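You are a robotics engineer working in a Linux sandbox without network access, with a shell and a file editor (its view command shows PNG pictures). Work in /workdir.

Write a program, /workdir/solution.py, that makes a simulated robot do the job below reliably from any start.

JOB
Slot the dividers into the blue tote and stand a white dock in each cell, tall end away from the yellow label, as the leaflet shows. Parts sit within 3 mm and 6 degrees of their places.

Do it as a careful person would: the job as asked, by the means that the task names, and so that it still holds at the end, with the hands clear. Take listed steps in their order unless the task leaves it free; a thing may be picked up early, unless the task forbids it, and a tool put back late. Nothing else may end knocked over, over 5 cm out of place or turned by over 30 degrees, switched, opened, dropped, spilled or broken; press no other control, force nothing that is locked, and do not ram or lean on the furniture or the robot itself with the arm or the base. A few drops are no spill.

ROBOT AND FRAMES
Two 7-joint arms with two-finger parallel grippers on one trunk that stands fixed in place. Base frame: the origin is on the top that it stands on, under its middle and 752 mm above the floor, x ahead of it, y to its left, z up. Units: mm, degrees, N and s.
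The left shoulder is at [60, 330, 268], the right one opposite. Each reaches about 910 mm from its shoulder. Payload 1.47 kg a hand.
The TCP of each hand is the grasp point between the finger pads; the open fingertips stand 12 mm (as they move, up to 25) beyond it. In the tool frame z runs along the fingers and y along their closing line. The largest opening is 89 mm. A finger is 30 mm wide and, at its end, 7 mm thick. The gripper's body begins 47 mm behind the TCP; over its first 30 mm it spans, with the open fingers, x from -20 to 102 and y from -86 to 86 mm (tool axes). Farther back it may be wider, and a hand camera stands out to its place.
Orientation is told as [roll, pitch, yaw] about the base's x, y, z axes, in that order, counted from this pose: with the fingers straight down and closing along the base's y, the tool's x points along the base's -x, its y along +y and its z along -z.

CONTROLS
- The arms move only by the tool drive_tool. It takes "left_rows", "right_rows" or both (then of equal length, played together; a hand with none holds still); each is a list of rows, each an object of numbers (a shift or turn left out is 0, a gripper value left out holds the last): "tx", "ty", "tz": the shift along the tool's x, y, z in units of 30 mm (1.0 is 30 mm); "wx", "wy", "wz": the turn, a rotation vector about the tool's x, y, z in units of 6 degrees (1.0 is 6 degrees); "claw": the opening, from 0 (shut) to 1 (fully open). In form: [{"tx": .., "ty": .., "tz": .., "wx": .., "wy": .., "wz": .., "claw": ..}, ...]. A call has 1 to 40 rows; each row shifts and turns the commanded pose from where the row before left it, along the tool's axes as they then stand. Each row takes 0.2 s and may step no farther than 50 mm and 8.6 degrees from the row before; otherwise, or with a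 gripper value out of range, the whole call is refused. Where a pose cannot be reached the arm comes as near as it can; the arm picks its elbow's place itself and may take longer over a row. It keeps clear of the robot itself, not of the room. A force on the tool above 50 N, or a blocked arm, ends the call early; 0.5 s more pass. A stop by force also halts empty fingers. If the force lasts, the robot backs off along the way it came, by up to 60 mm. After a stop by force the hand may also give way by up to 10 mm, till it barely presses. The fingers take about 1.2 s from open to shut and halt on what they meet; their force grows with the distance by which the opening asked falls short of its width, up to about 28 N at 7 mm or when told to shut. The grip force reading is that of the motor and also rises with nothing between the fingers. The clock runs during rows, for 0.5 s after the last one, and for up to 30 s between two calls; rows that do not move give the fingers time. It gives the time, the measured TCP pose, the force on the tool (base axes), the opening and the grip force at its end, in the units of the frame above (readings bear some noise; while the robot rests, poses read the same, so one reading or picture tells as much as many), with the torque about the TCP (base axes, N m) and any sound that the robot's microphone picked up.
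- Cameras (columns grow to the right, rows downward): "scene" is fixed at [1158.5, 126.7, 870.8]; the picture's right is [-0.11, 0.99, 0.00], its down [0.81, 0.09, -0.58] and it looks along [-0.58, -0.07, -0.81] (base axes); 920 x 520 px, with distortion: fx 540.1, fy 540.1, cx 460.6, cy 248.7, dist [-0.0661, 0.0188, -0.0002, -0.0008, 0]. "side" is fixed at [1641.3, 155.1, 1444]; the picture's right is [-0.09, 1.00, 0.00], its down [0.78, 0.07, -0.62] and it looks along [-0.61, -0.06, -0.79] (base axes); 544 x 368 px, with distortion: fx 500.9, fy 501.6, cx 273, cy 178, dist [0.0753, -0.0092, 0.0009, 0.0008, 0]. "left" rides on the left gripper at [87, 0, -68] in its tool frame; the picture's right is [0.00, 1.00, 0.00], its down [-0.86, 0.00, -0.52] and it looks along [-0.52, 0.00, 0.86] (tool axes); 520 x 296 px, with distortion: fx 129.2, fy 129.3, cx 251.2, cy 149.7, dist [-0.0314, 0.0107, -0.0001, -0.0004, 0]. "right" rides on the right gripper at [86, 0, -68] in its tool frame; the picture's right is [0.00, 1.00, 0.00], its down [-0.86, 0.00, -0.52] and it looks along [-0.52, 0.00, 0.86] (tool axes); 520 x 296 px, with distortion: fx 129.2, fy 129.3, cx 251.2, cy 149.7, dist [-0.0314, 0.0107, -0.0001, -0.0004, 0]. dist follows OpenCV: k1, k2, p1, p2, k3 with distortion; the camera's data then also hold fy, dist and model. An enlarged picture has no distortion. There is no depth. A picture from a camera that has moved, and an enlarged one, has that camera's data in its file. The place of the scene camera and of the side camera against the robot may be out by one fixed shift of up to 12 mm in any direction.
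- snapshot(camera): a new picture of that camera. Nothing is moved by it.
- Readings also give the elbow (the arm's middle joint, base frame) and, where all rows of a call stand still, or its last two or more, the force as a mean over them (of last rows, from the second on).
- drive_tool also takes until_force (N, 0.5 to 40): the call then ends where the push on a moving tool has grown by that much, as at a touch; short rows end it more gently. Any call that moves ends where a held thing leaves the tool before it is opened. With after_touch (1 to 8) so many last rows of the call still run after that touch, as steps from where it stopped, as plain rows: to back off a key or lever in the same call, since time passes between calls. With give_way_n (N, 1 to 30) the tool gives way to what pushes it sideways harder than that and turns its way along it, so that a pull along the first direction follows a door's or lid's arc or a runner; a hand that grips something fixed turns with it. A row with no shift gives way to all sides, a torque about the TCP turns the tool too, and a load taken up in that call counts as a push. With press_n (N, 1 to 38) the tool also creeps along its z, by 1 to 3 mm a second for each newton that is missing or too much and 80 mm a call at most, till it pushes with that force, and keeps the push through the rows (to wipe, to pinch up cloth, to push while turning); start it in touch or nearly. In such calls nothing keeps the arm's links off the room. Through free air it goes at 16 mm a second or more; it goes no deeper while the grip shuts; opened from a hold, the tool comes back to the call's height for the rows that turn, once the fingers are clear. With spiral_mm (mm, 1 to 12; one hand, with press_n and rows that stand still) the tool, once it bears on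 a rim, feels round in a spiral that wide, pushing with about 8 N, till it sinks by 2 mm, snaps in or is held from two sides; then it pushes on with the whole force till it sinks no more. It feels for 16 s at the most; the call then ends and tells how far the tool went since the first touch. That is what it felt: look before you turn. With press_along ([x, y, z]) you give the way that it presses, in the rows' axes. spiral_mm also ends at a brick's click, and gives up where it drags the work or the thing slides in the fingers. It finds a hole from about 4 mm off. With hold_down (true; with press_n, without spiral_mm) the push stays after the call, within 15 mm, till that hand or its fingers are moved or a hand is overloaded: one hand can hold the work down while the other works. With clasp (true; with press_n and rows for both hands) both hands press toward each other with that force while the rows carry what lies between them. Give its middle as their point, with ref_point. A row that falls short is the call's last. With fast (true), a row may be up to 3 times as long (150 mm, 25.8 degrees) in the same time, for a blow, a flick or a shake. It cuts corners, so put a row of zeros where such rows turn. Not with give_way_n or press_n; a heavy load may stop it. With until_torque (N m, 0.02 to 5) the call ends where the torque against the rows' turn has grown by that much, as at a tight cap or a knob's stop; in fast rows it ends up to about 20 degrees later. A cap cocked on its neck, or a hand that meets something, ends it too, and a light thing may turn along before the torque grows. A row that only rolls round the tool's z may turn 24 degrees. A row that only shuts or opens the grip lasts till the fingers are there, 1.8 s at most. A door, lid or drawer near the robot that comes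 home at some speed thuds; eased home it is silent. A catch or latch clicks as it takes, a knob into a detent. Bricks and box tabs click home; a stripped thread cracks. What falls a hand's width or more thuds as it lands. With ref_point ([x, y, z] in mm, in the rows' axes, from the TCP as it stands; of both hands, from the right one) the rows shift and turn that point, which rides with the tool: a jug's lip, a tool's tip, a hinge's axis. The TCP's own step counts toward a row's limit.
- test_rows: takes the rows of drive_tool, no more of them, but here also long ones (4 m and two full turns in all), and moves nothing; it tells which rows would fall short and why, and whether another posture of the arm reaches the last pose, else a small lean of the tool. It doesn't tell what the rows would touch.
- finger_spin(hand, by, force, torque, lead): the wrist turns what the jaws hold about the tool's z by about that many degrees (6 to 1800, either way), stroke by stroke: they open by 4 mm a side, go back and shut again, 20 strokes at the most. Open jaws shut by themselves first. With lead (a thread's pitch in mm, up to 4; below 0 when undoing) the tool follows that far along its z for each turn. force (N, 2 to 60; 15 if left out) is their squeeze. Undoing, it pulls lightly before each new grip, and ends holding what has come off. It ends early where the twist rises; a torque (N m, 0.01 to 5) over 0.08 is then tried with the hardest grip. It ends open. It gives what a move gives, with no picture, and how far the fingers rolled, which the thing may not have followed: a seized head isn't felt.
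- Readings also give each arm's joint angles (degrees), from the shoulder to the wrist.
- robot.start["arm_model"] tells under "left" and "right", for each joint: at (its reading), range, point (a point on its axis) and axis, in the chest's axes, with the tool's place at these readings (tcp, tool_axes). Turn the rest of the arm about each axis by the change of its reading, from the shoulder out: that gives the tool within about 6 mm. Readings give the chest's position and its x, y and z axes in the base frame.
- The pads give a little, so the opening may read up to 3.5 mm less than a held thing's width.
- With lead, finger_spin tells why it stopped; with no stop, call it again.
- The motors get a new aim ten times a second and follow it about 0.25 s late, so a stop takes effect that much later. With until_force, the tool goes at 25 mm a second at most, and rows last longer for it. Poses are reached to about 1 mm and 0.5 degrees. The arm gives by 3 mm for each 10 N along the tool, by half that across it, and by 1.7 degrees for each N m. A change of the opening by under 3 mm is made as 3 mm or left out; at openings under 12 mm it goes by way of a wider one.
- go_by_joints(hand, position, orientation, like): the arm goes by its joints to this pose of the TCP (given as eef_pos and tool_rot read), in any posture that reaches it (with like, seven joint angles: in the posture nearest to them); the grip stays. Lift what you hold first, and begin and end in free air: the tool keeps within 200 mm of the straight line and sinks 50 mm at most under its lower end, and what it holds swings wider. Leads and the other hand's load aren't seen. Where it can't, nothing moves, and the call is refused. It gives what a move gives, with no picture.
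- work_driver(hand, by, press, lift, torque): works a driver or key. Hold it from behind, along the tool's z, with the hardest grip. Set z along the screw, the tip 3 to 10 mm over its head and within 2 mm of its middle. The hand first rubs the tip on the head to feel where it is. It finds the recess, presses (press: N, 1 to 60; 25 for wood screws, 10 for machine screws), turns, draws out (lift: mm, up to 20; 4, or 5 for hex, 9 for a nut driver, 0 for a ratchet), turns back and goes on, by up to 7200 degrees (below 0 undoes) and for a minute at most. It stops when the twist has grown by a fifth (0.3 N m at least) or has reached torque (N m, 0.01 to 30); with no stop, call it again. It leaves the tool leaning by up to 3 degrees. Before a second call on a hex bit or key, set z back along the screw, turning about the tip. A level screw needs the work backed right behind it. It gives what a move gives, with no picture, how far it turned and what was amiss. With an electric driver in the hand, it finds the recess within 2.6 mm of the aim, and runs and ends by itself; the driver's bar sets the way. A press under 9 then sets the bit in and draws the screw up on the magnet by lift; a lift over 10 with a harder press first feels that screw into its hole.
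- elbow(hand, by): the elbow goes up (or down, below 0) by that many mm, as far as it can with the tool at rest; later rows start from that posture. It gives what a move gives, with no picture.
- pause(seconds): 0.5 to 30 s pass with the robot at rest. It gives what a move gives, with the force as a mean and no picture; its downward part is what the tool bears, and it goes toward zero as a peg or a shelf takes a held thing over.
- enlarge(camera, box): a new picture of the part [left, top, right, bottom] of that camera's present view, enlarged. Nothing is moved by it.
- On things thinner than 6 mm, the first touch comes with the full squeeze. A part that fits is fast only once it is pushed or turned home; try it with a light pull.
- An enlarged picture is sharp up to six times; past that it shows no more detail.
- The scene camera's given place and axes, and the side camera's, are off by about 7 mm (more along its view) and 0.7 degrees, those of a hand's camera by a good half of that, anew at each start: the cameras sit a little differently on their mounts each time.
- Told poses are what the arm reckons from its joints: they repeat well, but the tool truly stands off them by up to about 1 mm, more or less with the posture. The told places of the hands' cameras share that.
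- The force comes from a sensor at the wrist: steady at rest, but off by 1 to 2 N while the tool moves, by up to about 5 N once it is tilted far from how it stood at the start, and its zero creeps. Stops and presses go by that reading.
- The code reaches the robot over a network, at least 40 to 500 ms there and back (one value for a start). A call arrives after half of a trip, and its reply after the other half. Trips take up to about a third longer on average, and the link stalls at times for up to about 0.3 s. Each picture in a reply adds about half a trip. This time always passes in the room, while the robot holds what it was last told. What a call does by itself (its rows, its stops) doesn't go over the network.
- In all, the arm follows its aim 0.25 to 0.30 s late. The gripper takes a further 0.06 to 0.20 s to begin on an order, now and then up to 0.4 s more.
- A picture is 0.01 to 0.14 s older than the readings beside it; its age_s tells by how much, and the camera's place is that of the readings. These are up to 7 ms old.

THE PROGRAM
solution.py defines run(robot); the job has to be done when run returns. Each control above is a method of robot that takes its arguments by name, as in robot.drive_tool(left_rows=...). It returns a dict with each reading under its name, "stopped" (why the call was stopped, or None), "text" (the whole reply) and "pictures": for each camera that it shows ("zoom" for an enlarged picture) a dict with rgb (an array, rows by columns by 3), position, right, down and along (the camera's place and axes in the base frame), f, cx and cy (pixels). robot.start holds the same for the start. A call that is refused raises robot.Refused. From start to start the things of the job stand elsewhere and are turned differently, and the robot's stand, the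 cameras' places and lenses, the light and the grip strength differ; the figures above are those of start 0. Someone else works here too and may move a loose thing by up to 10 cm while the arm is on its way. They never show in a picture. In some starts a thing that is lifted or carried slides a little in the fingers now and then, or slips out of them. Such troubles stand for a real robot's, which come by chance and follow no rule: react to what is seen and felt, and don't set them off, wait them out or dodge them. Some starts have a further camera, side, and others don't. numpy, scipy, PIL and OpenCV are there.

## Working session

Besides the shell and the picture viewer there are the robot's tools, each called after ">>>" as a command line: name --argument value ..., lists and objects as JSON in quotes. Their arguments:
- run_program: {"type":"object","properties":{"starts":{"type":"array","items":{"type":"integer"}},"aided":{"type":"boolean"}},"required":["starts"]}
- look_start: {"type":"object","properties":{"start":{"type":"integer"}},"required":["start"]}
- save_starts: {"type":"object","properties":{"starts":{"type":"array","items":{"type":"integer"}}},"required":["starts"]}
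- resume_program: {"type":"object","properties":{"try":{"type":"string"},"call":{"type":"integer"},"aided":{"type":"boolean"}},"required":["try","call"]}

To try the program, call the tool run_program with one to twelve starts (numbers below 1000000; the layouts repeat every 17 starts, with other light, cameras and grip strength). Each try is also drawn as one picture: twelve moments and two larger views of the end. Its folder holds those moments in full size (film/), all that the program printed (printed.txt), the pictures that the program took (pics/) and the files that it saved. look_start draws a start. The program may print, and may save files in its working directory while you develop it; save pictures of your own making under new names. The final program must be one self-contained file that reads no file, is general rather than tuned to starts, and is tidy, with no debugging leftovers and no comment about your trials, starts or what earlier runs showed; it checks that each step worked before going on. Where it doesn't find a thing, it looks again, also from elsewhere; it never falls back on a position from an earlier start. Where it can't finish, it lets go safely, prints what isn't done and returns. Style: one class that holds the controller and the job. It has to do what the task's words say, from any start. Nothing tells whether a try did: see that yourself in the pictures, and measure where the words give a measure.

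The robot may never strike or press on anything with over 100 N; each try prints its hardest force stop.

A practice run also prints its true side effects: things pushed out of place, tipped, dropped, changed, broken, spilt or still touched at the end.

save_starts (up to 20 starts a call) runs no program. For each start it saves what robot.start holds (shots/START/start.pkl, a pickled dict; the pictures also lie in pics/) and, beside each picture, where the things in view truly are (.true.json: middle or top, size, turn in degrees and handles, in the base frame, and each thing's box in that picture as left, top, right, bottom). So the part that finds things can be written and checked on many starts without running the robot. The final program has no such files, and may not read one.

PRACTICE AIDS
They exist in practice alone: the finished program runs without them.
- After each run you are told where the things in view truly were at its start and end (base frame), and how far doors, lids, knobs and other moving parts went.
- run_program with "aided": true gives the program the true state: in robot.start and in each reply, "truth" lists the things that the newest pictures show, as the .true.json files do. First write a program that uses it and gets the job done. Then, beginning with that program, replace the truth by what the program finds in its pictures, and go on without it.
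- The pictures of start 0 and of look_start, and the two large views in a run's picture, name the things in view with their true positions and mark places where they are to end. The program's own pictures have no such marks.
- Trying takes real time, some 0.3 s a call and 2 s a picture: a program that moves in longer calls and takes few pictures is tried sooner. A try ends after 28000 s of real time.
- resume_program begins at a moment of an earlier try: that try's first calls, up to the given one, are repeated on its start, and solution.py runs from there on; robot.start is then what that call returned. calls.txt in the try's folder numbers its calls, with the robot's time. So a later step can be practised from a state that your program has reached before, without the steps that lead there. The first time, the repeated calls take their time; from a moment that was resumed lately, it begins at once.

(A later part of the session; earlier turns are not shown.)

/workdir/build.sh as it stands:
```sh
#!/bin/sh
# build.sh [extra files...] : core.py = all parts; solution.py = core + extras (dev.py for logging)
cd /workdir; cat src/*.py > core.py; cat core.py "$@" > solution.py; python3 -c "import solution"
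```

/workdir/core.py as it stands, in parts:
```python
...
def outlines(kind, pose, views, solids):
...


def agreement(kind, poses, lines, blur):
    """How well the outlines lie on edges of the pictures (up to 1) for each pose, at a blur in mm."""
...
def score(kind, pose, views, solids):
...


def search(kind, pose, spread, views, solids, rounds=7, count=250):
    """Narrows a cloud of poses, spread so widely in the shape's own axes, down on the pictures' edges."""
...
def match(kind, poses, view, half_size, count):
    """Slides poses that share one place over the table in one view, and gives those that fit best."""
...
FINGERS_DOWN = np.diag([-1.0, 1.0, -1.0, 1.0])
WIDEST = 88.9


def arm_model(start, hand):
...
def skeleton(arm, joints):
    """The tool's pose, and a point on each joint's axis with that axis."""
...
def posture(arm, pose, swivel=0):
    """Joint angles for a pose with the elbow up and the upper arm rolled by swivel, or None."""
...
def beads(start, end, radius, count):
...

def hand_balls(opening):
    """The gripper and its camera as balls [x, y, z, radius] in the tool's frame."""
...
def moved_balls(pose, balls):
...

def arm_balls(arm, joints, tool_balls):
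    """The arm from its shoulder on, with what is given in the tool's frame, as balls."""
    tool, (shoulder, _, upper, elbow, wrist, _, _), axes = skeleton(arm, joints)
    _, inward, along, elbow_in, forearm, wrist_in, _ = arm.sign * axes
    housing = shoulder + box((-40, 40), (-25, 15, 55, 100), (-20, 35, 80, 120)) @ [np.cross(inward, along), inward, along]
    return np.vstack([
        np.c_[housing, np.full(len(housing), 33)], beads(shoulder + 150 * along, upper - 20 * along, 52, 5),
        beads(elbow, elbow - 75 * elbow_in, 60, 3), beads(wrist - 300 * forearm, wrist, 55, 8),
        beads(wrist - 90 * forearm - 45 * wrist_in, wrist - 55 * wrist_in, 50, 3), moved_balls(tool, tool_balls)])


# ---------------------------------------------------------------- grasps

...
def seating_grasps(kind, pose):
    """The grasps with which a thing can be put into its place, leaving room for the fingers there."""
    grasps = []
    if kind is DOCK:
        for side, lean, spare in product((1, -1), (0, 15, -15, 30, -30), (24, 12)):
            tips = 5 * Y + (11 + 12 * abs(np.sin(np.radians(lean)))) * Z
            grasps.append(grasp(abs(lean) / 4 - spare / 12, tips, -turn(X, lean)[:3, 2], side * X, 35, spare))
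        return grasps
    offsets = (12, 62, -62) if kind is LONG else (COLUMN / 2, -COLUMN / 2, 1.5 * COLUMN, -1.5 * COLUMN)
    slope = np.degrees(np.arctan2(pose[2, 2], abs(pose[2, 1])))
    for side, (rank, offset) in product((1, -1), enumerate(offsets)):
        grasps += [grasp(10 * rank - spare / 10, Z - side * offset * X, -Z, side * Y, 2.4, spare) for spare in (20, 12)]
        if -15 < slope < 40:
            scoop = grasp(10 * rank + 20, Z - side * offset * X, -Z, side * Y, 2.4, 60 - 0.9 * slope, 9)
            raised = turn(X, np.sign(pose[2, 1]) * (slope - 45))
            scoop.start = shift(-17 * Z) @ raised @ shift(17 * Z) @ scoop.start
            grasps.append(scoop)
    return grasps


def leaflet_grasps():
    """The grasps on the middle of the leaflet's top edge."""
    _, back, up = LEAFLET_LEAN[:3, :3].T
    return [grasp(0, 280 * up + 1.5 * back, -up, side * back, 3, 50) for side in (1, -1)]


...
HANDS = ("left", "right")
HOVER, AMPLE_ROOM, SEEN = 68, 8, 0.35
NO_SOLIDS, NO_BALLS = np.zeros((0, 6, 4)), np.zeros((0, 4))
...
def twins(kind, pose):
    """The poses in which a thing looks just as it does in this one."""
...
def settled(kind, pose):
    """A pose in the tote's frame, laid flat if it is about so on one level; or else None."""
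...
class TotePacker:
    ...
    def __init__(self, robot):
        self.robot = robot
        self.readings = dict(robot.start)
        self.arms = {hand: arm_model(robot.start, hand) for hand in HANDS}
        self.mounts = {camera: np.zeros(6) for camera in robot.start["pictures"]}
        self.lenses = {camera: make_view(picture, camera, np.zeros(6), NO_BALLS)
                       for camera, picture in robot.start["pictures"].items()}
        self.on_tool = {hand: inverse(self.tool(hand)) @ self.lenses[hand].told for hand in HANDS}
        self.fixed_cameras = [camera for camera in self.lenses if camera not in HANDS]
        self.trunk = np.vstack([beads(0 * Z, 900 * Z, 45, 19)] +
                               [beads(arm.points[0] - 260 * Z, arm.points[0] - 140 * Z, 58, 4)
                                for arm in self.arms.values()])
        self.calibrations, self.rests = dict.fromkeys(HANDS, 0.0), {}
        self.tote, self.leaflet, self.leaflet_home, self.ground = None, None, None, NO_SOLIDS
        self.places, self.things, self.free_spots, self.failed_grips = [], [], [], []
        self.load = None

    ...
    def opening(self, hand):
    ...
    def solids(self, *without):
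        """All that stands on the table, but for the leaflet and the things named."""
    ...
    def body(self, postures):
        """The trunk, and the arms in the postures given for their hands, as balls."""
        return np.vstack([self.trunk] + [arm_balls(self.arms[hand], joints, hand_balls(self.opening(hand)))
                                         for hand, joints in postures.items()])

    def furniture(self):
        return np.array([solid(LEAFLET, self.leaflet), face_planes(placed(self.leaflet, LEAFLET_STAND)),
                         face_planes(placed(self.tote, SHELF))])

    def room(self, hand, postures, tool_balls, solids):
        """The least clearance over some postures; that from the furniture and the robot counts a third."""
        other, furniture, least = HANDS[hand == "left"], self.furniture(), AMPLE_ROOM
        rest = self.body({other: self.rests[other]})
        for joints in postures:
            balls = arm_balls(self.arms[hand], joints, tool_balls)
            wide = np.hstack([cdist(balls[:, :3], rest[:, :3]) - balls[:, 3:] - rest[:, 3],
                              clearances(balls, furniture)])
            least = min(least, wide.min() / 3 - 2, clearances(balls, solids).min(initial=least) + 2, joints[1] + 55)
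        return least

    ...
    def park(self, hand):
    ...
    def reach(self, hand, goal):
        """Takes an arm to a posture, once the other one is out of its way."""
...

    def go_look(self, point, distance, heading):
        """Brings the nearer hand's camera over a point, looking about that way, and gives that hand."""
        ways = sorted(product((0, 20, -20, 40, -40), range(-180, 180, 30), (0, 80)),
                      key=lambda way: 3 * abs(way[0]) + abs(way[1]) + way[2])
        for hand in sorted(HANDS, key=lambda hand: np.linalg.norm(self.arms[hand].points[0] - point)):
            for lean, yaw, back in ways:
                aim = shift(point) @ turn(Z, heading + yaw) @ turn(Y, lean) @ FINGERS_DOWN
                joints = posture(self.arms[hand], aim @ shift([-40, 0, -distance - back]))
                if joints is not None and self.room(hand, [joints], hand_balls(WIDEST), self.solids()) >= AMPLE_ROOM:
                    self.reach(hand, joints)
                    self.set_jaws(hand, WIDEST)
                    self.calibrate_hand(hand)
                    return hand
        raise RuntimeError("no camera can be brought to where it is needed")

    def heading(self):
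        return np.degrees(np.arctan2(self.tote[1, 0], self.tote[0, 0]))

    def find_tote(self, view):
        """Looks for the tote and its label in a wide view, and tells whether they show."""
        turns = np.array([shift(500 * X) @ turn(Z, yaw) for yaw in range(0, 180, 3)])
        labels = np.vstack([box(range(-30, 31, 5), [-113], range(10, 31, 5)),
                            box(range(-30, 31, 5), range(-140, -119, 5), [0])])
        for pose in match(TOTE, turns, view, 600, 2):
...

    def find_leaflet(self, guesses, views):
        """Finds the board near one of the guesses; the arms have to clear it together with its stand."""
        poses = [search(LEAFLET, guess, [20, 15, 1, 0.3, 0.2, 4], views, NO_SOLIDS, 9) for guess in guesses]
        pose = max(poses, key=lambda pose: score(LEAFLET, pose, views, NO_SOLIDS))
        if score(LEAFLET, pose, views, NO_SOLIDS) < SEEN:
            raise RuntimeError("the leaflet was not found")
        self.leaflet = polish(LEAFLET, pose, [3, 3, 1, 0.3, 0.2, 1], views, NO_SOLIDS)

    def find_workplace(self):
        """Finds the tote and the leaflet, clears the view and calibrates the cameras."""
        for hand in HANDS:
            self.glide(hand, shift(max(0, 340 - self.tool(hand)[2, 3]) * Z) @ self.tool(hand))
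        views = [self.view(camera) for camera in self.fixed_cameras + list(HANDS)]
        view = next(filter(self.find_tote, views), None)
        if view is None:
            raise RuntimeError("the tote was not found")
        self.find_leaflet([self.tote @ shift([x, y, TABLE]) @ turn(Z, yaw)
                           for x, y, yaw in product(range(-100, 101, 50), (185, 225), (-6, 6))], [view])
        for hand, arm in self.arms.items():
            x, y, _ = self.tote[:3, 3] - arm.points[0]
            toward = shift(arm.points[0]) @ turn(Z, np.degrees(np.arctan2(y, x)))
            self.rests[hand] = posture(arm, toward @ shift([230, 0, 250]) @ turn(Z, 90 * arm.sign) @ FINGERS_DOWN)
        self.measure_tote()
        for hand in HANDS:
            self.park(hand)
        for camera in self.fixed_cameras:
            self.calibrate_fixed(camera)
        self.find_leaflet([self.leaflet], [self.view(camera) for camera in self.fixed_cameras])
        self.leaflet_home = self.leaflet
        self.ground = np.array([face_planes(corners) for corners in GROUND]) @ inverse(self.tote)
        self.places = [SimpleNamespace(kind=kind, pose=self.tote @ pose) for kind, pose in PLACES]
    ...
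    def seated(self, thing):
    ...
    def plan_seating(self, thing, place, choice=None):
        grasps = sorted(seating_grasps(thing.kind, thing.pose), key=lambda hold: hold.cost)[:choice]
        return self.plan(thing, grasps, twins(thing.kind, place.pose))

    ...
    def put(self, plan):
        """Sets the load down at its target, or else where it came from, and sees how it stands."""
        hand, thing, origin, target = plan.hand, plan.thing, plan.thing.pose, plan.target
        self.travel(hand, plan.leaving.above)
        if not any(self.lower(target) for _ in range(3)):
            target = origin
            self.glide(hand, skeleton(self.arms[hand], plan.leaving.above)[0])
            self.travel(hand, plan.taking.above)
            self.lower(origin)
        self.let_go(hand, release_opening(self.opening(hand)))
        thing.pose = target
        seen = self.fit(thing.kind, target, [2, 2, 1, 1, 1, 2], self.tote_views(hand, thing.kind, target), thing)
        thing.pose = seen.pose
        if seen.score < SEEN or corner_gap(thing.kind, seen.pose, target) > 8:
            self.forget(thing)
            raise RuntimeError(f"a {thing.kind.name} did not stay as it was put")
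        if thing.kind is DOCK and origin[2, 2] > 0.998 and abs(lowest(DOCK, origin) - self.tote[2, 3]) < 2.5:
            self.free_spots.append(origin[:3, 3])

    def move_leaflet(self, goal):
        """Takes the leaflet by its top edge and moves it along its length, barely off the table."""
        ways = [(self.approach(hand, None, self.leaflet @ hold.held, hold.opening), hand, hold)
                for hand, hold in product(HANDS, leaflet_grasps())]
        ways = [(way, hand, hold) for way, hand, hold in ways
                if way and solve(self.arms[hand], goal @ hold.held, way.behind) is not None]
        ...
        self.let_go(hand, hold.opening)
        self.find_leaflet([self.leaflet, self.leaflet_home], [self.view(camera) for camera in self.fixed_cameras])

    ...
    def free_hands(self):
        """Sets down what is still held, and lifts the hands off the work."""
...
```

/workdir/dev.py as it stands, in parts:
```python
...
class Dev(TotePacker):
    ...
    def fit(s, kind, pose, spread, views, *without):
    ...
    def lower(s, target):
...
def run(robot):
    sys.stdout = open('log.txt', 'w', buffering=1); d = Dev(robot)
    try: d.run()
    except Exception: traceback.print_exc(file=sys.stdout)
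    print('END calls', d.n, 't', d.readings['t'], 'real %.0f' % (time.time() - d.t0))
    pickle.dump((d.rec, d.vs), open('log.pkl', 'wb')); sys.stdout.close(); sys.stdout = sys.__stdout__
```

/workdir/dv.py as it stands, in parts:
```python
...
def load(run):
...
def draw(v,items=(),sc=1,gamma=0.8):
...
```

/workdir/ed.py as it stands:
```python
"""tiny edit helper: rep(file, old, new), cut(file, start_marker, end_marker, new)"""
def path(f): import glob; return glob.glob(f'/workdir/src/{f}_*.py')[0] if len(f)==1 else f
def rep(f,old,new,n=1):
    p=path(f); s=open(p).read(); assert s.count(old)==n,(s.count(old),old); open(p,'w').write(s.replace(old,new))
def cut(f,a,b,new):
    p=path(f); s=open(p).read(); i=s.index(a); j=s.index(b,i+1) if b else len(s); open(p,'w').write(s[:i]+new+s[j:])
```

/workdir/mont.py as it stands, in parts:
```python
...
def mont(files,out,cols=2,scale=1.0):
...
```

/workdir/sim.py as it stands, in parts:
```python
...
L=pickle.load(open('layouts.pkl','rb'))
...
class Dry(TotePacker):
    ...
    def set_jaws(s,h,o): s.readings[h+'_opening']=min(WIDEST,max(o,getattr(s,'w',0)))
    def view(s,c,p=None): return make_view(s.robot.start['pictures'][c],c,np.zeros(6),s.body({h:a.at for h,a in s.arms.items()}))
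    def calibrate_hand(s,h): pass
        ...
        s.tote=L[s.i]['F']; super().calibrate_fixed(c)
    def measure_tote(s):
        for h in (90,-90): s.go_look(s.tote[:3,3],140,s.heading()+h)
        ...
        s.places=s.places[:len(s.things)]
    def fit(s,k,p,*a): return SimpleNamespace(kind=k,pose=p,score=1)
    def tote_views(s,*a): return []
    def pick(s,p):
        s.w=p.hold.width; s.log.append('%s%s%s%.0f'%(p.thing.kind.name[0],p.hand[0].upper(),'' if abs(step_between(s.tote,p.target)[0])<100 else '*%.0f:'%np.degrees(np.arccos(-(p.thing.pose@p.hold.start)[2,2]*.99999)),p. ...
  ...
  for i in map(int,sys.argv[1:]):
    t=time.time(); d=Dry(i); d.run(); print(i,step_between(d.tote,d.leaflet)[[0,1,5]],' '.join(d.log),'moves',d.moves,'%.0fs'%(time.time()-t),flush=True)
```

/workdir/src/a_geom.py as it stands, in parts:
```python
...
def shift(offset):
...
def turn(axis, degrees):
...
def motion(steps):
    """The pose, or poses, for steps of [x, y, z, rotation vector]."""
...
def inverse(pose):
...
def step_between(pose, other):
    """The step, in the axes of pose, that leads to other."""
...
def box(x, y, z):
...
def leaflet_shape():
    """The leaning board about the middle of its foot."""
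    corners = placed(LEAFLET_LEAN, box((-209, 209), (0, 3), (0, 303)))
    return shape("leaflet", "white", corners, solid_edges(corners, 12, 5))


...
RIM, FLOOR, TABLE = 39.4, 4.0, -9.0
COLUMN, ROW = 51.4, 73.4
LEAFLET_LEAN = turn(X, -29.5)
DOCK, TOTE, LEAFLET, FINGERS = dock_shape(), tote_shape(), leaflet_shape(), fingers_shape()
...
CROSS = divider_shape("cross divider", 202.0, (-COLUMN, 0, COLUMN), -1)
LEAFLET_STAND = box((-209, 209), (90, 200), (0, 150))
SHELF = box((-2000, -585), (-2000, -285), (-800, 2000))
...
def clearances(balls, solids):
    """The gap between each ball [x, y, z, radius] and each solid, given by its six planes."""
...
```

View /workdir/v/a.png

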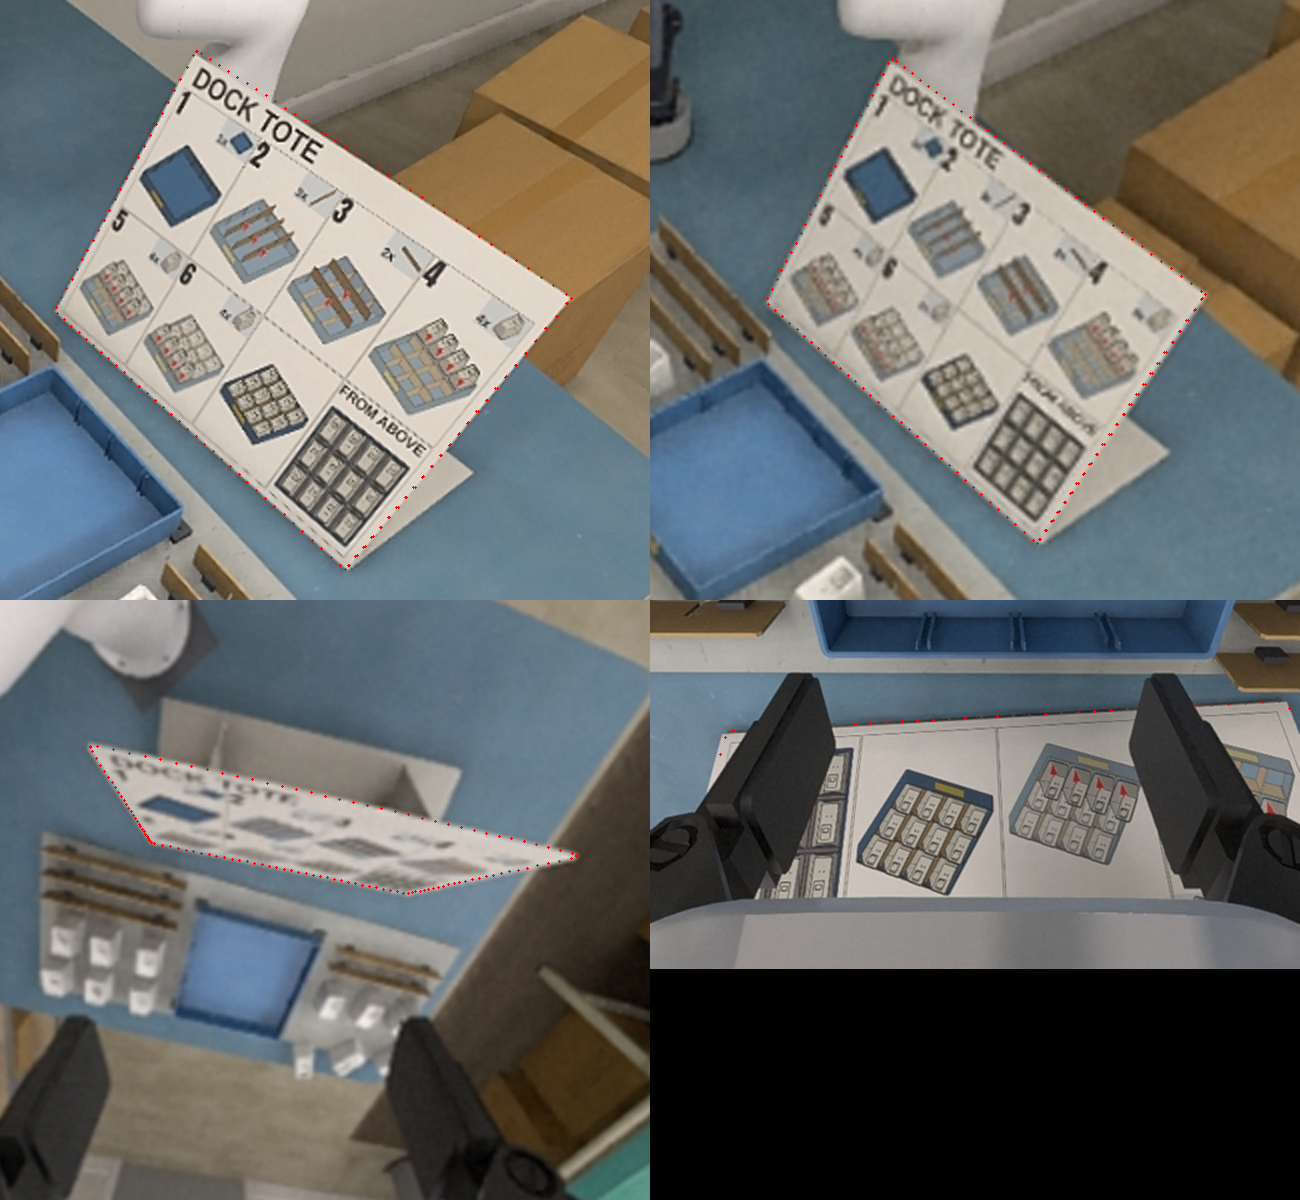

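```bash
cd /workdir && python3 - <<'E'
import re,glob,numpy as np
for f in sorted(glob.glob('runs/008_start*/log.txt')):
    print(f); prev=None
    for l in open(f):
        if 'left the tool' in l: print('     ',l[:110].strip())
        m=re.match(r'TRUTH (\w+) (\d+) \d+ (\[.*?\]) (\S+) (\S+) rel \[(.*?)\] (\S+)',l)
        if not m: continue
        st,n,c,yaw,tilt,rel,op=m.groups(); rel=np.array(rel.split(),float)
        if st in('lifted','carried') and int(n)<16 and (np.abs(rel-prev).max()>1.5 or int(tilt)%180 not in(0,1,179)): print('  ',st,n,c,yaw,'tilt',tilt,'d',rel-prev,op)
        prev=rel
E
```

```text
runs/008_start105/log.txt
   carried 4 [498.0, -233.0, 107.0] 0.0 tilt 178 d [-1.  0.  3.] 2.3
   carried 9 [527.0, -122.0, 99.0] 0.0 tilt 0 d [-2.  0.  0.] 35.2
runs/008_start122/log.txt
   carried 0 [450.0, -195.0, 104.0] 90.0 tilt 0 d [1. 2. 0.] 2.5
   carried 2 [552.0, -194.0, 103.0] 90.0 tilt 0 d [0. 1. 2.] 2.5
   carried 14 [423.0, -195.0, 89.0] 1.0 tilt 3 d [0. 1. 5.] 32.8
runs/008_start139/log.txt
      move right [260. -93. 138.] [  0.   0. 180.] -> [260.1, -92.6, 113.5] [-0.1, 0.0, -179.7] [47.5, -20.6, 2.5, 1
   lifted 1 [259.0, -93.0, 25.0] 0.0 tilt 0 d [ 0.  1. 62.] 0.0
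   carried 1 [259.0, -93.0, 25.0] 0.0 tilt 0 d [ 104. -242.   26.] 0.0
   carried 5 [422.0, -123.0, 98.0] 0.0 tilt 2 d [ 0. -1.  5.] 33.7
      move right [ 256. -196.  138.] [  0.   0. -89.] -> [256.1, -196.7, 138.2] [0.1, 0.0, -89.0] [34.3, -43.9, 0.0,
   lifted 9 [267.0, -173.0, 32.0] -2.0 tilt 0 d [27. 11. 71.] 3.0
   carried 9 [267.0, -173.0, 32.0] -2.0 tilt 0 d [ -78. -270.    0.] 0.0
runs/008_start20/log.txt
   carried 0 [449.0, -198.0, 107.0] 90.0 tilt 0 d [-2.  0.  0.] 2.4
   carried 1 [501.0, -197.0, 108.0] 90.0 tilt 0 d [-2.  1. -1.] 2.4
   carried 2 [553.0, -196.0, 105.0] 90.0 tilt 0 d [0. 2. 0.] 2.4
   lifted 4 [739.0, -93.0, 108.0] 0.0 tilt 180 d [ 1.  0. -2.] 2.4
   carried 4 [501.0, -233.0, 107.0] 0.0 tilt 180 d [ 0. -1.  2.] 2.4
   carried 14 [423.0, -195.0, 97.0] 0.0 tilt 2 d [1. 0. 1.] 35.2
runs/008_start37/log.txt
      move right [260. -55. 132.] [  0.   0. 180.] -> [260.1, -55.4, 114.7] [0.0, 0.1, -180.0] [50.7, -14.6, 3.3, 15
   lifted 2 [260.0, -38.0, 6.0] 0.0 tilt 134 d [  0. -17.  83.] 0.0
   carried 2 [260.0, -38.0, 6.0] 0.0 tilt 134 d [ 157. -274.   17.] 0.0
runs/008_start54/log.txt
      GO [ 500. -195.  135.] [0, 0, -90] [495.7, -190.1, 136.0] 0.0 stopped (right hand): the held thing left the to
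   carried 1 [490.0, -185.0, 45.0] 85.0 tilt 10 d [ 5. -6. 65.] 0.0
   lifted 2 [260.0, -56.0, 22.0] 0.0 tilt 3 d [-2.  1. 89.] 0.0
      move right [ 551.4 -195.   135. ] [  0.   0. -90.] -> [261.9, -56.7, 135.8] [-0.1, 0.4, -179.6] [51.9, -17.6,
   carried 2 [260.0, -55.0, 22.0] 0.0 tilt 1 d [-2. -3.  0.] 0.0
   carried 9 [530.0, -121.0, 115.0] 1.0 tilt 9 d [ 1. -0.  0.] 36.1
      move right [ 668. -196.  135.] [  0.   0. -87.] -> [667.8, -196.1, 135.2] [0.0, -0.2, -86.8] [11.6, 34.6, 1.1,
   lifted 14 [673.0, -200.0, 29.0] -2.0 tilt 0 d [-1.  5. 70.] 1.1
   carried 14 [673.0, -200.0, 29.0] -2.0 tilt 0 d [ -5. 245.   2.] 0.0
runs/008_start71/log.txt
   carried 3 [499.0, -158.0, 103.0] 0.0 tilt 180 d [0. 2. 0.] 2.3
   lifted 4 [740.0, -92.0, 105.0] 0.0 tilt 180 d [ 0.  0. -2.] 2.3
   carried 4 [500.0, -232.0, 104.0] 0.0 tilt 180 d [0. 0. 2.] 2.3
runs/008_start88/log.txt
```

```bash
cd /workdir && python3 - <<'E'
from ed import *
rep('a','LEAFLET_LEAN = turn(X, -29.5)','LEAFLET_LEAN = turn(X, -29.7)')
rep('a','box((-209, 209), (0, 3), (0, 303))','box((-209, 209), (0, 3), (3.5, 306.5))')
rep('a','LEAFLET_STAND = box((-209, 209), (90, 200), (0, 150))','LEAFLET_STAND = box((-150, 150), (90, 200), (0, 150))')
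rep('d','280 * up','283 * up')
rep('d','tips = 5 * Y + (11 + 12','tips = 7 * Y + (10 + 12')
rep('f','twins(thing.kind, place.pose))','twins(thing.kind, shift(DOCK_RELEASE * (thing.kind is DOCK) * Z) @ place.pose))')
rep('e','HOVER, AMPLE_ROOM, SEEN = 68, 8, 0.35','HOVER, DOCK_RELEASE, AMPLE_ROOM, SEEN = 68, 4, 8, 0.35')
rep('f','self.fit(thing.kind, target, [2, 2, 1, 1, 1, 2]','self.fit(thing.kind, target, [2, 2, 3, 1, 1, 2]')
cut('e','    def go_look','    def heading','''    def go_look(self, point, distance, heading):
        """Brings a hand's camera over a point, looking about that way, and gives that hand."""
        ways = sorted((3 * abs(lean) + abs(yaw) + back + np.linalg.norm(self.arms[hand].points[0] - point) / 2,
                       hand, lean, yaw, back) for hand, lean, yaw, back in
                      product(HANDS, (0, 20, -20, 40, -40), range(-180, 180, 30), (0, 80)))
        best = None
        for cost, hand, lean, yaw, back in ways:
            if best and best.cost < cost:
                break
            aim = shift(point) @ turn(Z, heading + yaw) @ turn(Y, lean) @ FINGERS_DOWN
            joints = posture(self.arms[hand], aim @ shift([-40, 0, -distance - back]))
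            room = 0 if joints is None else self.room(hand, [joints], hand_balls(WIDEST), self.solids())
            cost += 3 * (AMPLE_ROOM - room) ** 2
            if room > 0 and (best is None or cost < best.cost):
                best = SimpleNamespace(cost=cost, hand=hand, joints=joints)
        if best is None:
            raise RuntimeError("no camera can be brought to where it is needed")
        self.reach(best.hand, best.joints)
        self.set_jaws(best.hand, WIDEST)
        self.calibrate_hand(best.hand)
        return best.hand

''')
cut('e','    def find_leaflet','        if score(LEAFLET','''    def find_leaflet(self, views):
        """Finds the board behind the tote, which the arms have to clear together with its stand."""
        poses = []
        for x in range(-240, 241, 60):
            middle = self.tote @ shift([x, 205, TABLE])
            steps = [[x, y, 0, 0, 0, yaw] for x, y, yaw in product(range(-30, 30, 6), range(-40, 41, 5), range(-12, 13))]
            guesses = middle @ motion(steps)
            guess = guesses[agreement(LEAFLET, guesses, outlines(LEAFLET, middle, views, NO_SOLIDS), 3).argmax()]
            poses.append(search(LEAFLET, guess, [3, 3, 2, 0.3, 0.3, 0.7], views, NO_SOLIDS))
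        pose = max(poses, key=lambda pose: score(LEAFLET, pose, views, NO_SOLIDS))
''')
rep('e','''        self.find_leaflet([self.tote @ shift([x, y, TABLE]) @ turn(Z, yaw)
                           for x, y, yaw in product(range(-100, 101, 50), (185, 225), (-6, 6))], [view])
''','''        self.find_leaflet([view])
''')
rep('e','views = [self.view(camera) for camera in self.fixed_cameras + list(HANDS)]\n        view = next(filter(self.find_tote, views), None)','view = next(filter(self.find_tote, map(self.view, self.fixed_cameras + list(HANDS))), None)')
rep('e','''            self.park(hand)
        for camera''','''            self.park(hand)
            self.calibrate_hand(hand)
        for camera''')
rep('e','self.find_leaflet([self.leaflet], [self.view(camera) for camera in self.fixed_cameras])','self.find_leaflet([self.view(camera) for camera in self.lenses])')
rep('f','self.find_leaflet([self.leaflet, self.leaflet_home], [self.view(camera) for camera in self.fixed_cameras])','self.park(hand)\n        self.find_leaflet([self.view(camera) for camera in self.lenses])')
rep('sim.py',"    def measure_tote(s):","    def find_leaflet(s,views):\n        super().find_leaflet([v for v in views if v.camera!='side']); s.log.append(str(step_between(L[s.i]['F'],s.leaflet)[[0,1,2,5]].round()))\n    def measure_tote(s):")
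rep('sim.py',"print(i,step_between(d.tote,d.leaflet)[[0,1,5]],","print(i,[step_between(d.tote,t.pose)[[0,1,5]].round() for t in d.things if not d.seated(t)],")
rep('sim.py',"    def tote_views(s,*a): return []","    def tote_views(s,*a): return []\n    def free_hands(s): raise KeyError")
rep('sim.py',"d.run(); print","\n    try: d.run()\n    except KeyError: pickle.dump({k:v for k,v in vars(d).items() if k not in('robot','find_leaflet')},open(f'v/dry{i}.pkl','wb'))\n    print")
rep('sim.py',"def fit(s,k,p,*a): return SimpleNamespace(kind=k,pose=p,score=1)","def fit(s,k,p,*a):\n        f=settled(k,inverse(s.tote)@p); return SimpleNamespace(kind=k,pose=p if f is None else s.tote@f,score=1)")
E
./build.sh dev.py; cat > simall.sh <<'E'
export OMP_NUM_THREADS=1; (timeout 560 python3 sim.py 0 1 2 3 4 5 6 7 > v/s1.txt 2>&1 &  timeout 560 python3 sim.py 8 9 10 11 12 13 14 15 16 > v/s2.txt 2>&1; wait); grep -hv "is packed" v/s1.txt v/s2.txt | uniq | cut -c1-280
E
sh simall.sh
```

```text
Setback: no dock can be taken.
0 [array([ 353., -113.,  -26.])] [ 23. 217.  -2.   7.] [ 25. 220.  -6.   3.] lL5 lL2 lL1 cL8 cL12 dL6 dL1 dL4 dL3 dL3 dL5 dL7 dL13 dL*45:12 dL4 dL*45:15 dL9 LEAF130 dL*45:19 dL15 moves 70 27s
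Setback: the left arm has no free way.
1 [] [ -3. 245. -24.   3.] [ 42. 214. -13.   5.] moves 12 4s
Setback: the left arm has no free way.
2 [array([-240.,   64.,   -0.]), array([240.,  64.,  -0.]), array([240., 102.,  -0.]), array([-172., -127.,   -7.]), array([-246.,  -92.,   -1.]), array([-319.,  -91.,    3.]), array([-167.,   -3.,    3.]), array([-245.,    7.,  143.]), array([-320.,   -3.,   -3.]), array([167., 
Setback: no dock can be taken.
3 [array([352.,  -8.,  60.])] [  0. 204.  -6.   2.] [  8. 194.  -1.   0.] lR5 lR2 lR0 cR13 cR11 dL8 dL6 dL14 dR10 dR8 dR4 dR9 dR11 dR15 dR14 dR*30:17 dR9 moves 60 23s
Setback: no dock can be taken.
4 [array([ 344., -129., -139.])] [ 68. 217.  -5.  -5.] [ 74. 199. -10.  -5.] lL4 lL2 lL1 cL6 cL11 dL3 dL7 dL1 dL3 dL6 dL5 dL9 dL14 dL15 dL14 dL16 moves 46 15s
Setback: the left arm has no free way.
5 [array([-240.,   64.,    0.]), array([-240.,  102.,    0.]), array([-240.,  140.,    0.]), array([240.,  64.,   0.]), array([240., 102.,   0.]), array([-167.,  -92.,    5.]), array([-247.,  -92.,   -0.]), array([-351., -117.,   18.]), array([-168.,   -4.,    4.]), array([-244.,
Setback: the left arm has no free way.
6 [] [ 47. 198.  -5.  -1.] moves 2 2s
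Setback: no dock can be taken.
7 [array([321., -91.,   4.])] [ 27. 195.   2.   4.] [ 32. 195.  -3.   2.] lL6 lL3 lL1 cL8 cL12 dL3 dL1 dL1 dL5 dL5 dL6 dL11 dL16 dL16 dL14 dL14 moves 44 15s
Setback: no dock can be taken.
8 [array([ 324., -121.,  -50.]), array([124., 248., 129.])] [ 39. 202.  -8. -10.] [ 43. 205. -13.  -9.] lL6 lL5 lL4 cL12 cL17 dL5 dL8 dL4 dL5 dL10 dL12 dL11 dL16 dL16 dL*45:13 dL10 moves 51 34s
9 [] [-44. 202.  -6.   3.] [-28. 201.  -3.   5.] lR9 lR6 lR5 cL2 cL5 dR3 dL3 dR4 dL4 dL7 dR7 dR12 dR9 dL17 dR9 dL14 dL7 moves 77 12s
Setback: the left arm has no free way.
10 [] [ 54. 218.  -4.   8.] [ 61. 205.  -8.   7.] moves 8 3s
Setback: no dock can be taken.
11 [array([321., -92.,   4.])] [ 65. 204. -11.  -4.] [ 67. 203.  -9.  -4.] lL5 lL4 lL2 cL10 cL15 dL10 dL2 dL2 dL4 dL8 dL4 dL9 dL14 dL15 dL15 dL*45:13 dL5 moves 52 22s
Setback: no dock can be taken.
12 [array([321., -92.,   4.])] [ 63. 194. -11.   3.] [ 70. 186.  -2.   2.] lL6 lL2 lL1 cL7 cL11 dL11 dL5 dL1 dL3 dL3 dL3 dL9 dL15 dL15 dL14 dL14 moves 46 18s
Setback: the left arm has no free way.
13 [] [  8. 197. -19.   1.] [  6. 202. -16.   1.] moves 9 3s
Setback: the left arm has no free way.
14 [] [ 17. 212.  -6.   6.] [ 19. 209.  -6.   5.] moves 9 3s
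15 [] [ -2. 211.  -9.  -3.] [ 10. 195.  -8.  -4.] lL6 lL3 lL1 cL9 cL13 dL10 dL4 dL1 dL3 dL5 dL6 dL7 dL15 dL16 dL12 dL14 dL*45:19 dL12 moves 53 13s
16 [] [-26. 218. -22.   6.] [ 11. 191.  -6.   3.] lL7 lL9 lR8 cL2 cL4 dL3 dL2 dL4 dR10 dR4 dL7 dL10 dL8 dR10 dL9 dL13 dR*15:7 dL16 moves 74 21s
```

```bash
cd /workdir && cat > t9.py <<'E'
from sim import *
def get(i):
    d=Dry(i); vars(d).update(pickle.load(open(f'v/dry{i}.pkl','rb'))); return d
def why(d,h,q,op=88):
    b=arm_balls(d.arms[h],q,hand_balls(op)); o=HANDS[h=='left']; r=d.body({o:d.rests[o]})
    c=clearances(b,d.furniture()); return 'robot %.0f'%(cdist(b[:,:3],r[:,:3])-b[:,3:]-r[:,3]).min(),c.min(0).round(),c.argmin(0),round(clearances(b,d.solids()).min())
if __name__=='__main__':
  for i in (1,5,6,10,13):
    d=get(i); print(i,step_between(d.tote,shift(d.arms['left'].points[0]))[:3],d.joints('left'),why(d,'left',d.joints('left')),d.rests['left'],why(d,'left',d.rests['left']))
  ims=[]
  for i in (0,1,13,5):
    d=get(i)
    for c in ('scene','left'):
        v=d.view(c); v.pose=v.told@motion(d.mounts[c]); im=draw(v,[(LEAFLET,d.leaflet_home if d.leaflet_home is not None else d.leaflet,NO_SOLIDS,(0,0,255)),(TOTE,d.tote,NO_SOLIDS,(0,255,0))],1 if c=='scene' else 1.3); ims.append(im[:380,400:850] if c=='scene' else im[:380,150:600])
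  mont(ims,'v/a.png',4,.85)
E
python3 t9.py
```

```text
1 [-262.2  404.   260. ] [ 49.8 -14.1   0.  131.7  -0.   62.4  94. ] ('robot 26', array([ 27., 119., 355.]), array([ 0, 16, 69]), 196) [ 14.  -33.4   0.   96.6  -0.  116.7  90. ] ('robot 14', array([ 14., 127., 598.]), array([  0,  16, 101]), 197)
5 [-292.4  480.1  264.1] [  5.9  15.4   0.  109.4  -8.1  36.   19.8] ('robot 25', array([ 26.,  92., 667.]), array([ 5,  0, 15]), 136) [ 20.3 -33.4   0.   96.6  -0.  116.7  90. ] ('robot 14', array([ 29., 113., 639.]), array([  4,   0, 101]), 201)Traceback (most recent call last):
  File "/workdir/t9.py", line 9, in <module>
    d=get(i); print(i,step_between(d.tote,shift(d.arms['left'].points[0]))[:3],d.joints('left'),why(d,'left',d.joints('left')),d.rests['left'],why(d,'left',d.rests['left']))
                                                                                                ~~~^^^^^^^^^^^^^^^^^^^^^^^^^^^
  File "/workdir/t9.py", line 6, in why
    c=clearances(b,d.furniture()); return 'robot %.0f'%(cdist(b[:,:3],r[:,:3])-b[:,3:]-r[:,3]).min(),c.min(0).round(),c.argmin(0),round(clearances(b,d.solids()).min())
                                                                                                                                        ~~~~~~~~~~~~~~~~~~~~~~~~~~~~^^
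    return umr_minimum(a, axis, None, out, keepdims, initial, where)
ValueError: zero-size array to reduction operation minimum which has no identity
```

View /workdir/v/a.png

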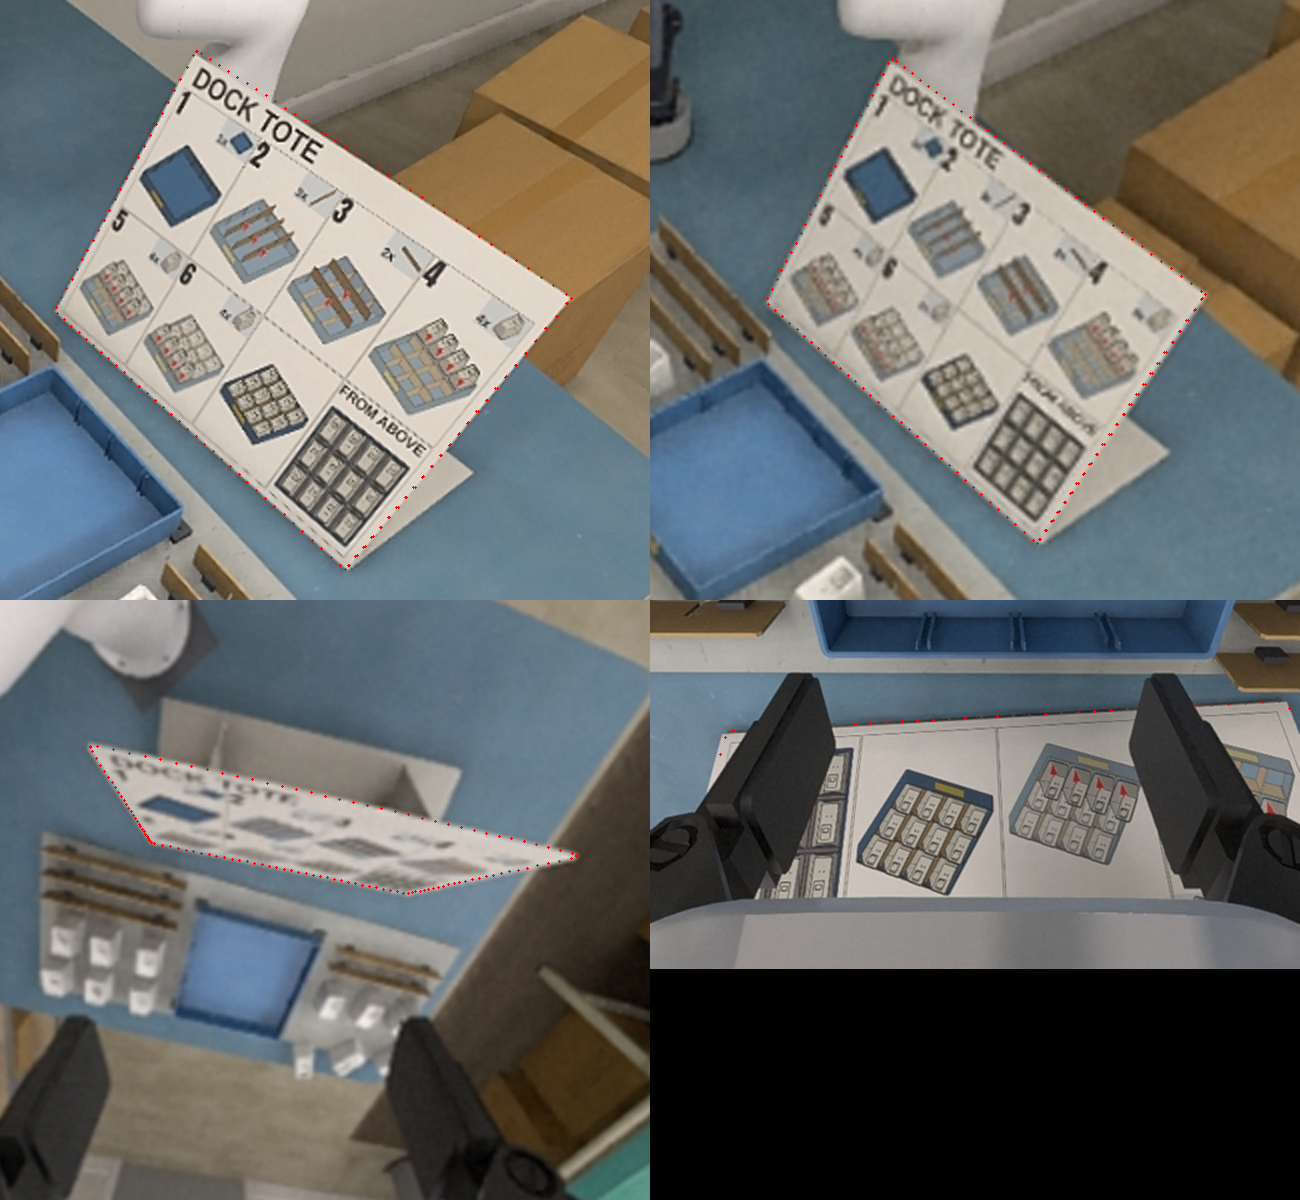

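```bash
cd /workdir && rm -f v/a.png && python3 - <<'E'
from ed import *
cut('c','def arm_balls',None,'''def arm_balls(arm, joints, tool_balls):
    """The upper arm, and the rest of the arm with what is given in the tool's frame, as two sets of balls."""
    tool, (shoulder, _, upper, elbow, wrist, _, _), axes = skeleton(arm, joints)
    _, inward, along, elbow_in, forearm, wrist_in, _ = arm.sign * axes
    housing = shoulder + SHOULDER_HOUSING @ [np.cross(inward, along), inward, along]
    return (np.vstack([np.c_[housing, np.full(len(housing), 33)], beads(shoulder + 150 * along, upper - 20 * along, 52, 5)]),
            np.vstack([beads(elbow, elbow - 75 * elbow_in, 60, 3), beads(wrist - 300 * forearm, wrist, 55, 8),
                       beads(wrist - 90 * forearm - 45 * wrist_in, wrist - 55 * wrist_in, 50, 3),
                       moved_balls(tool, tool_balls)]))


''')
rep('c','WIDEST = 88.9\n','''WIDEST = 88.9
SHOULDER_HOUSING = np.vstack([box((-40, 40), (55, 100), (-20, 35)), box((-40, 40), (-25, 15, 55, 100), (80, 120))])
''')
cut('e','        return np.vstack([self.trunk] + [arm_balls','    def furniture','''        arms = (arm_balls(self.arms[hand], joints, hand_balls(self.opening(hand))) for hand, joints in postures.items())
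        return np.vstack([self.trunk, *chain(*arms)])

''')
cut('e','            balls = arm_balls(self.arms[hand], joints, tool_balls)','        return least','''            upper, lower = arm_balls(self.arms[hand], joints, tool_balls)
            wide = min((cdist(lower[:, :3], rest[:, :3]) - lower[:, 3:] - rest[:, 3]).min(),
                       clearances(np.vstack([upper, lower]), furniture).min())
            least = min(least, wide / 3 - 2, clearances(lower, solids).min(initial=least) + 2, joints[1] + 55)
''')
rep('e','arm.points[0] - 260 * Z, arm.points[0] - 140 * Z, 58, 4)','arm.points[0] - 260 * Z, arm.points[0], 58, 7)')
rep('t9.py',"b=arm_balls(d.arms[h],q,hand_balls(op));","u,l=arm_balls(d.arms[h],q,hand_balls(op)); b=np.vstack([u,l]);")
rep('t9.py',"cdist(b[:,:3],r[:,:3])-b[:,3:]","cdist(l[:,:3],r[:,:3])-l[:,3:]")
rep('t9.py',"d.solids()).min()","d.solids()).min(initial=99)")
E
./build.sh dev.py; python3 t9.py
```

```text
1 [-262.2  404.   260. ] [ 49.8 -14.1   0.  131.7  -0.   62.4  94. ] ('robot 104', array([ 85., 185., 355.]), array([ 8,  4, 61]), 99) [ 14.  -33.4   0.   96.6  -0.  116.7  90. ] ('robot 235', array([ 75., 179., 598.]), array([ 0,  0, 93]), 99)
5 [-292.4  480.1  264.1] [  5.9  15.4   0.  109.4  -8.1  36.   19.8] ('robot 264', array([ 33., 125., 667.]), array([ 1,  0, 15]), 99) [ 20.3 -33.4   0.   96.6  -0.  116.7  90. ] ('robot 231', array([ 50., 153., 639.]), array([ 0,  0, 93]), 99)
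6 [-268.8  461.   267.3] [-71.4 -23.2  48.  112.7  17.1  83.7 152.3] ('robot 144', array([ 15., 106., 651.]), array([ 2,  2, 23]), 99) [ 18.3 -33.3   0.   96.6  -0.  116.7  90. ] ('robot 232', array([101., 191., 633.]), array([ 0,  0, 93]), 99)
10 [-246.9  376.7  260. ] [ 55.7 -19.2   0.  136.4  -0.   62.9  96.7] ('robot 87', array([ 79., 175., 355.]), array([ 8,  4, 61]), 99) [ 16.1 -33.3   0.   96.6  -0.  116.7  90. ] ('robot 234', array([ 76., 174., 593.]), array([ 0,  0, 93]), 99)
13 [-286.3  396.7  259.9] [ 48.1 -15.7   0.  133.2   0.   62.5  90.5] ('robot 118', array([ 82., 186., 355.]), array([ 8,  4, 61]), 99) [ 12.5 -33.3   0.   96.6   0.  116.7  90. ] ('robot 236', array([ 75., 174., 589.]), array([ 0,  0, 93]), 99)
```

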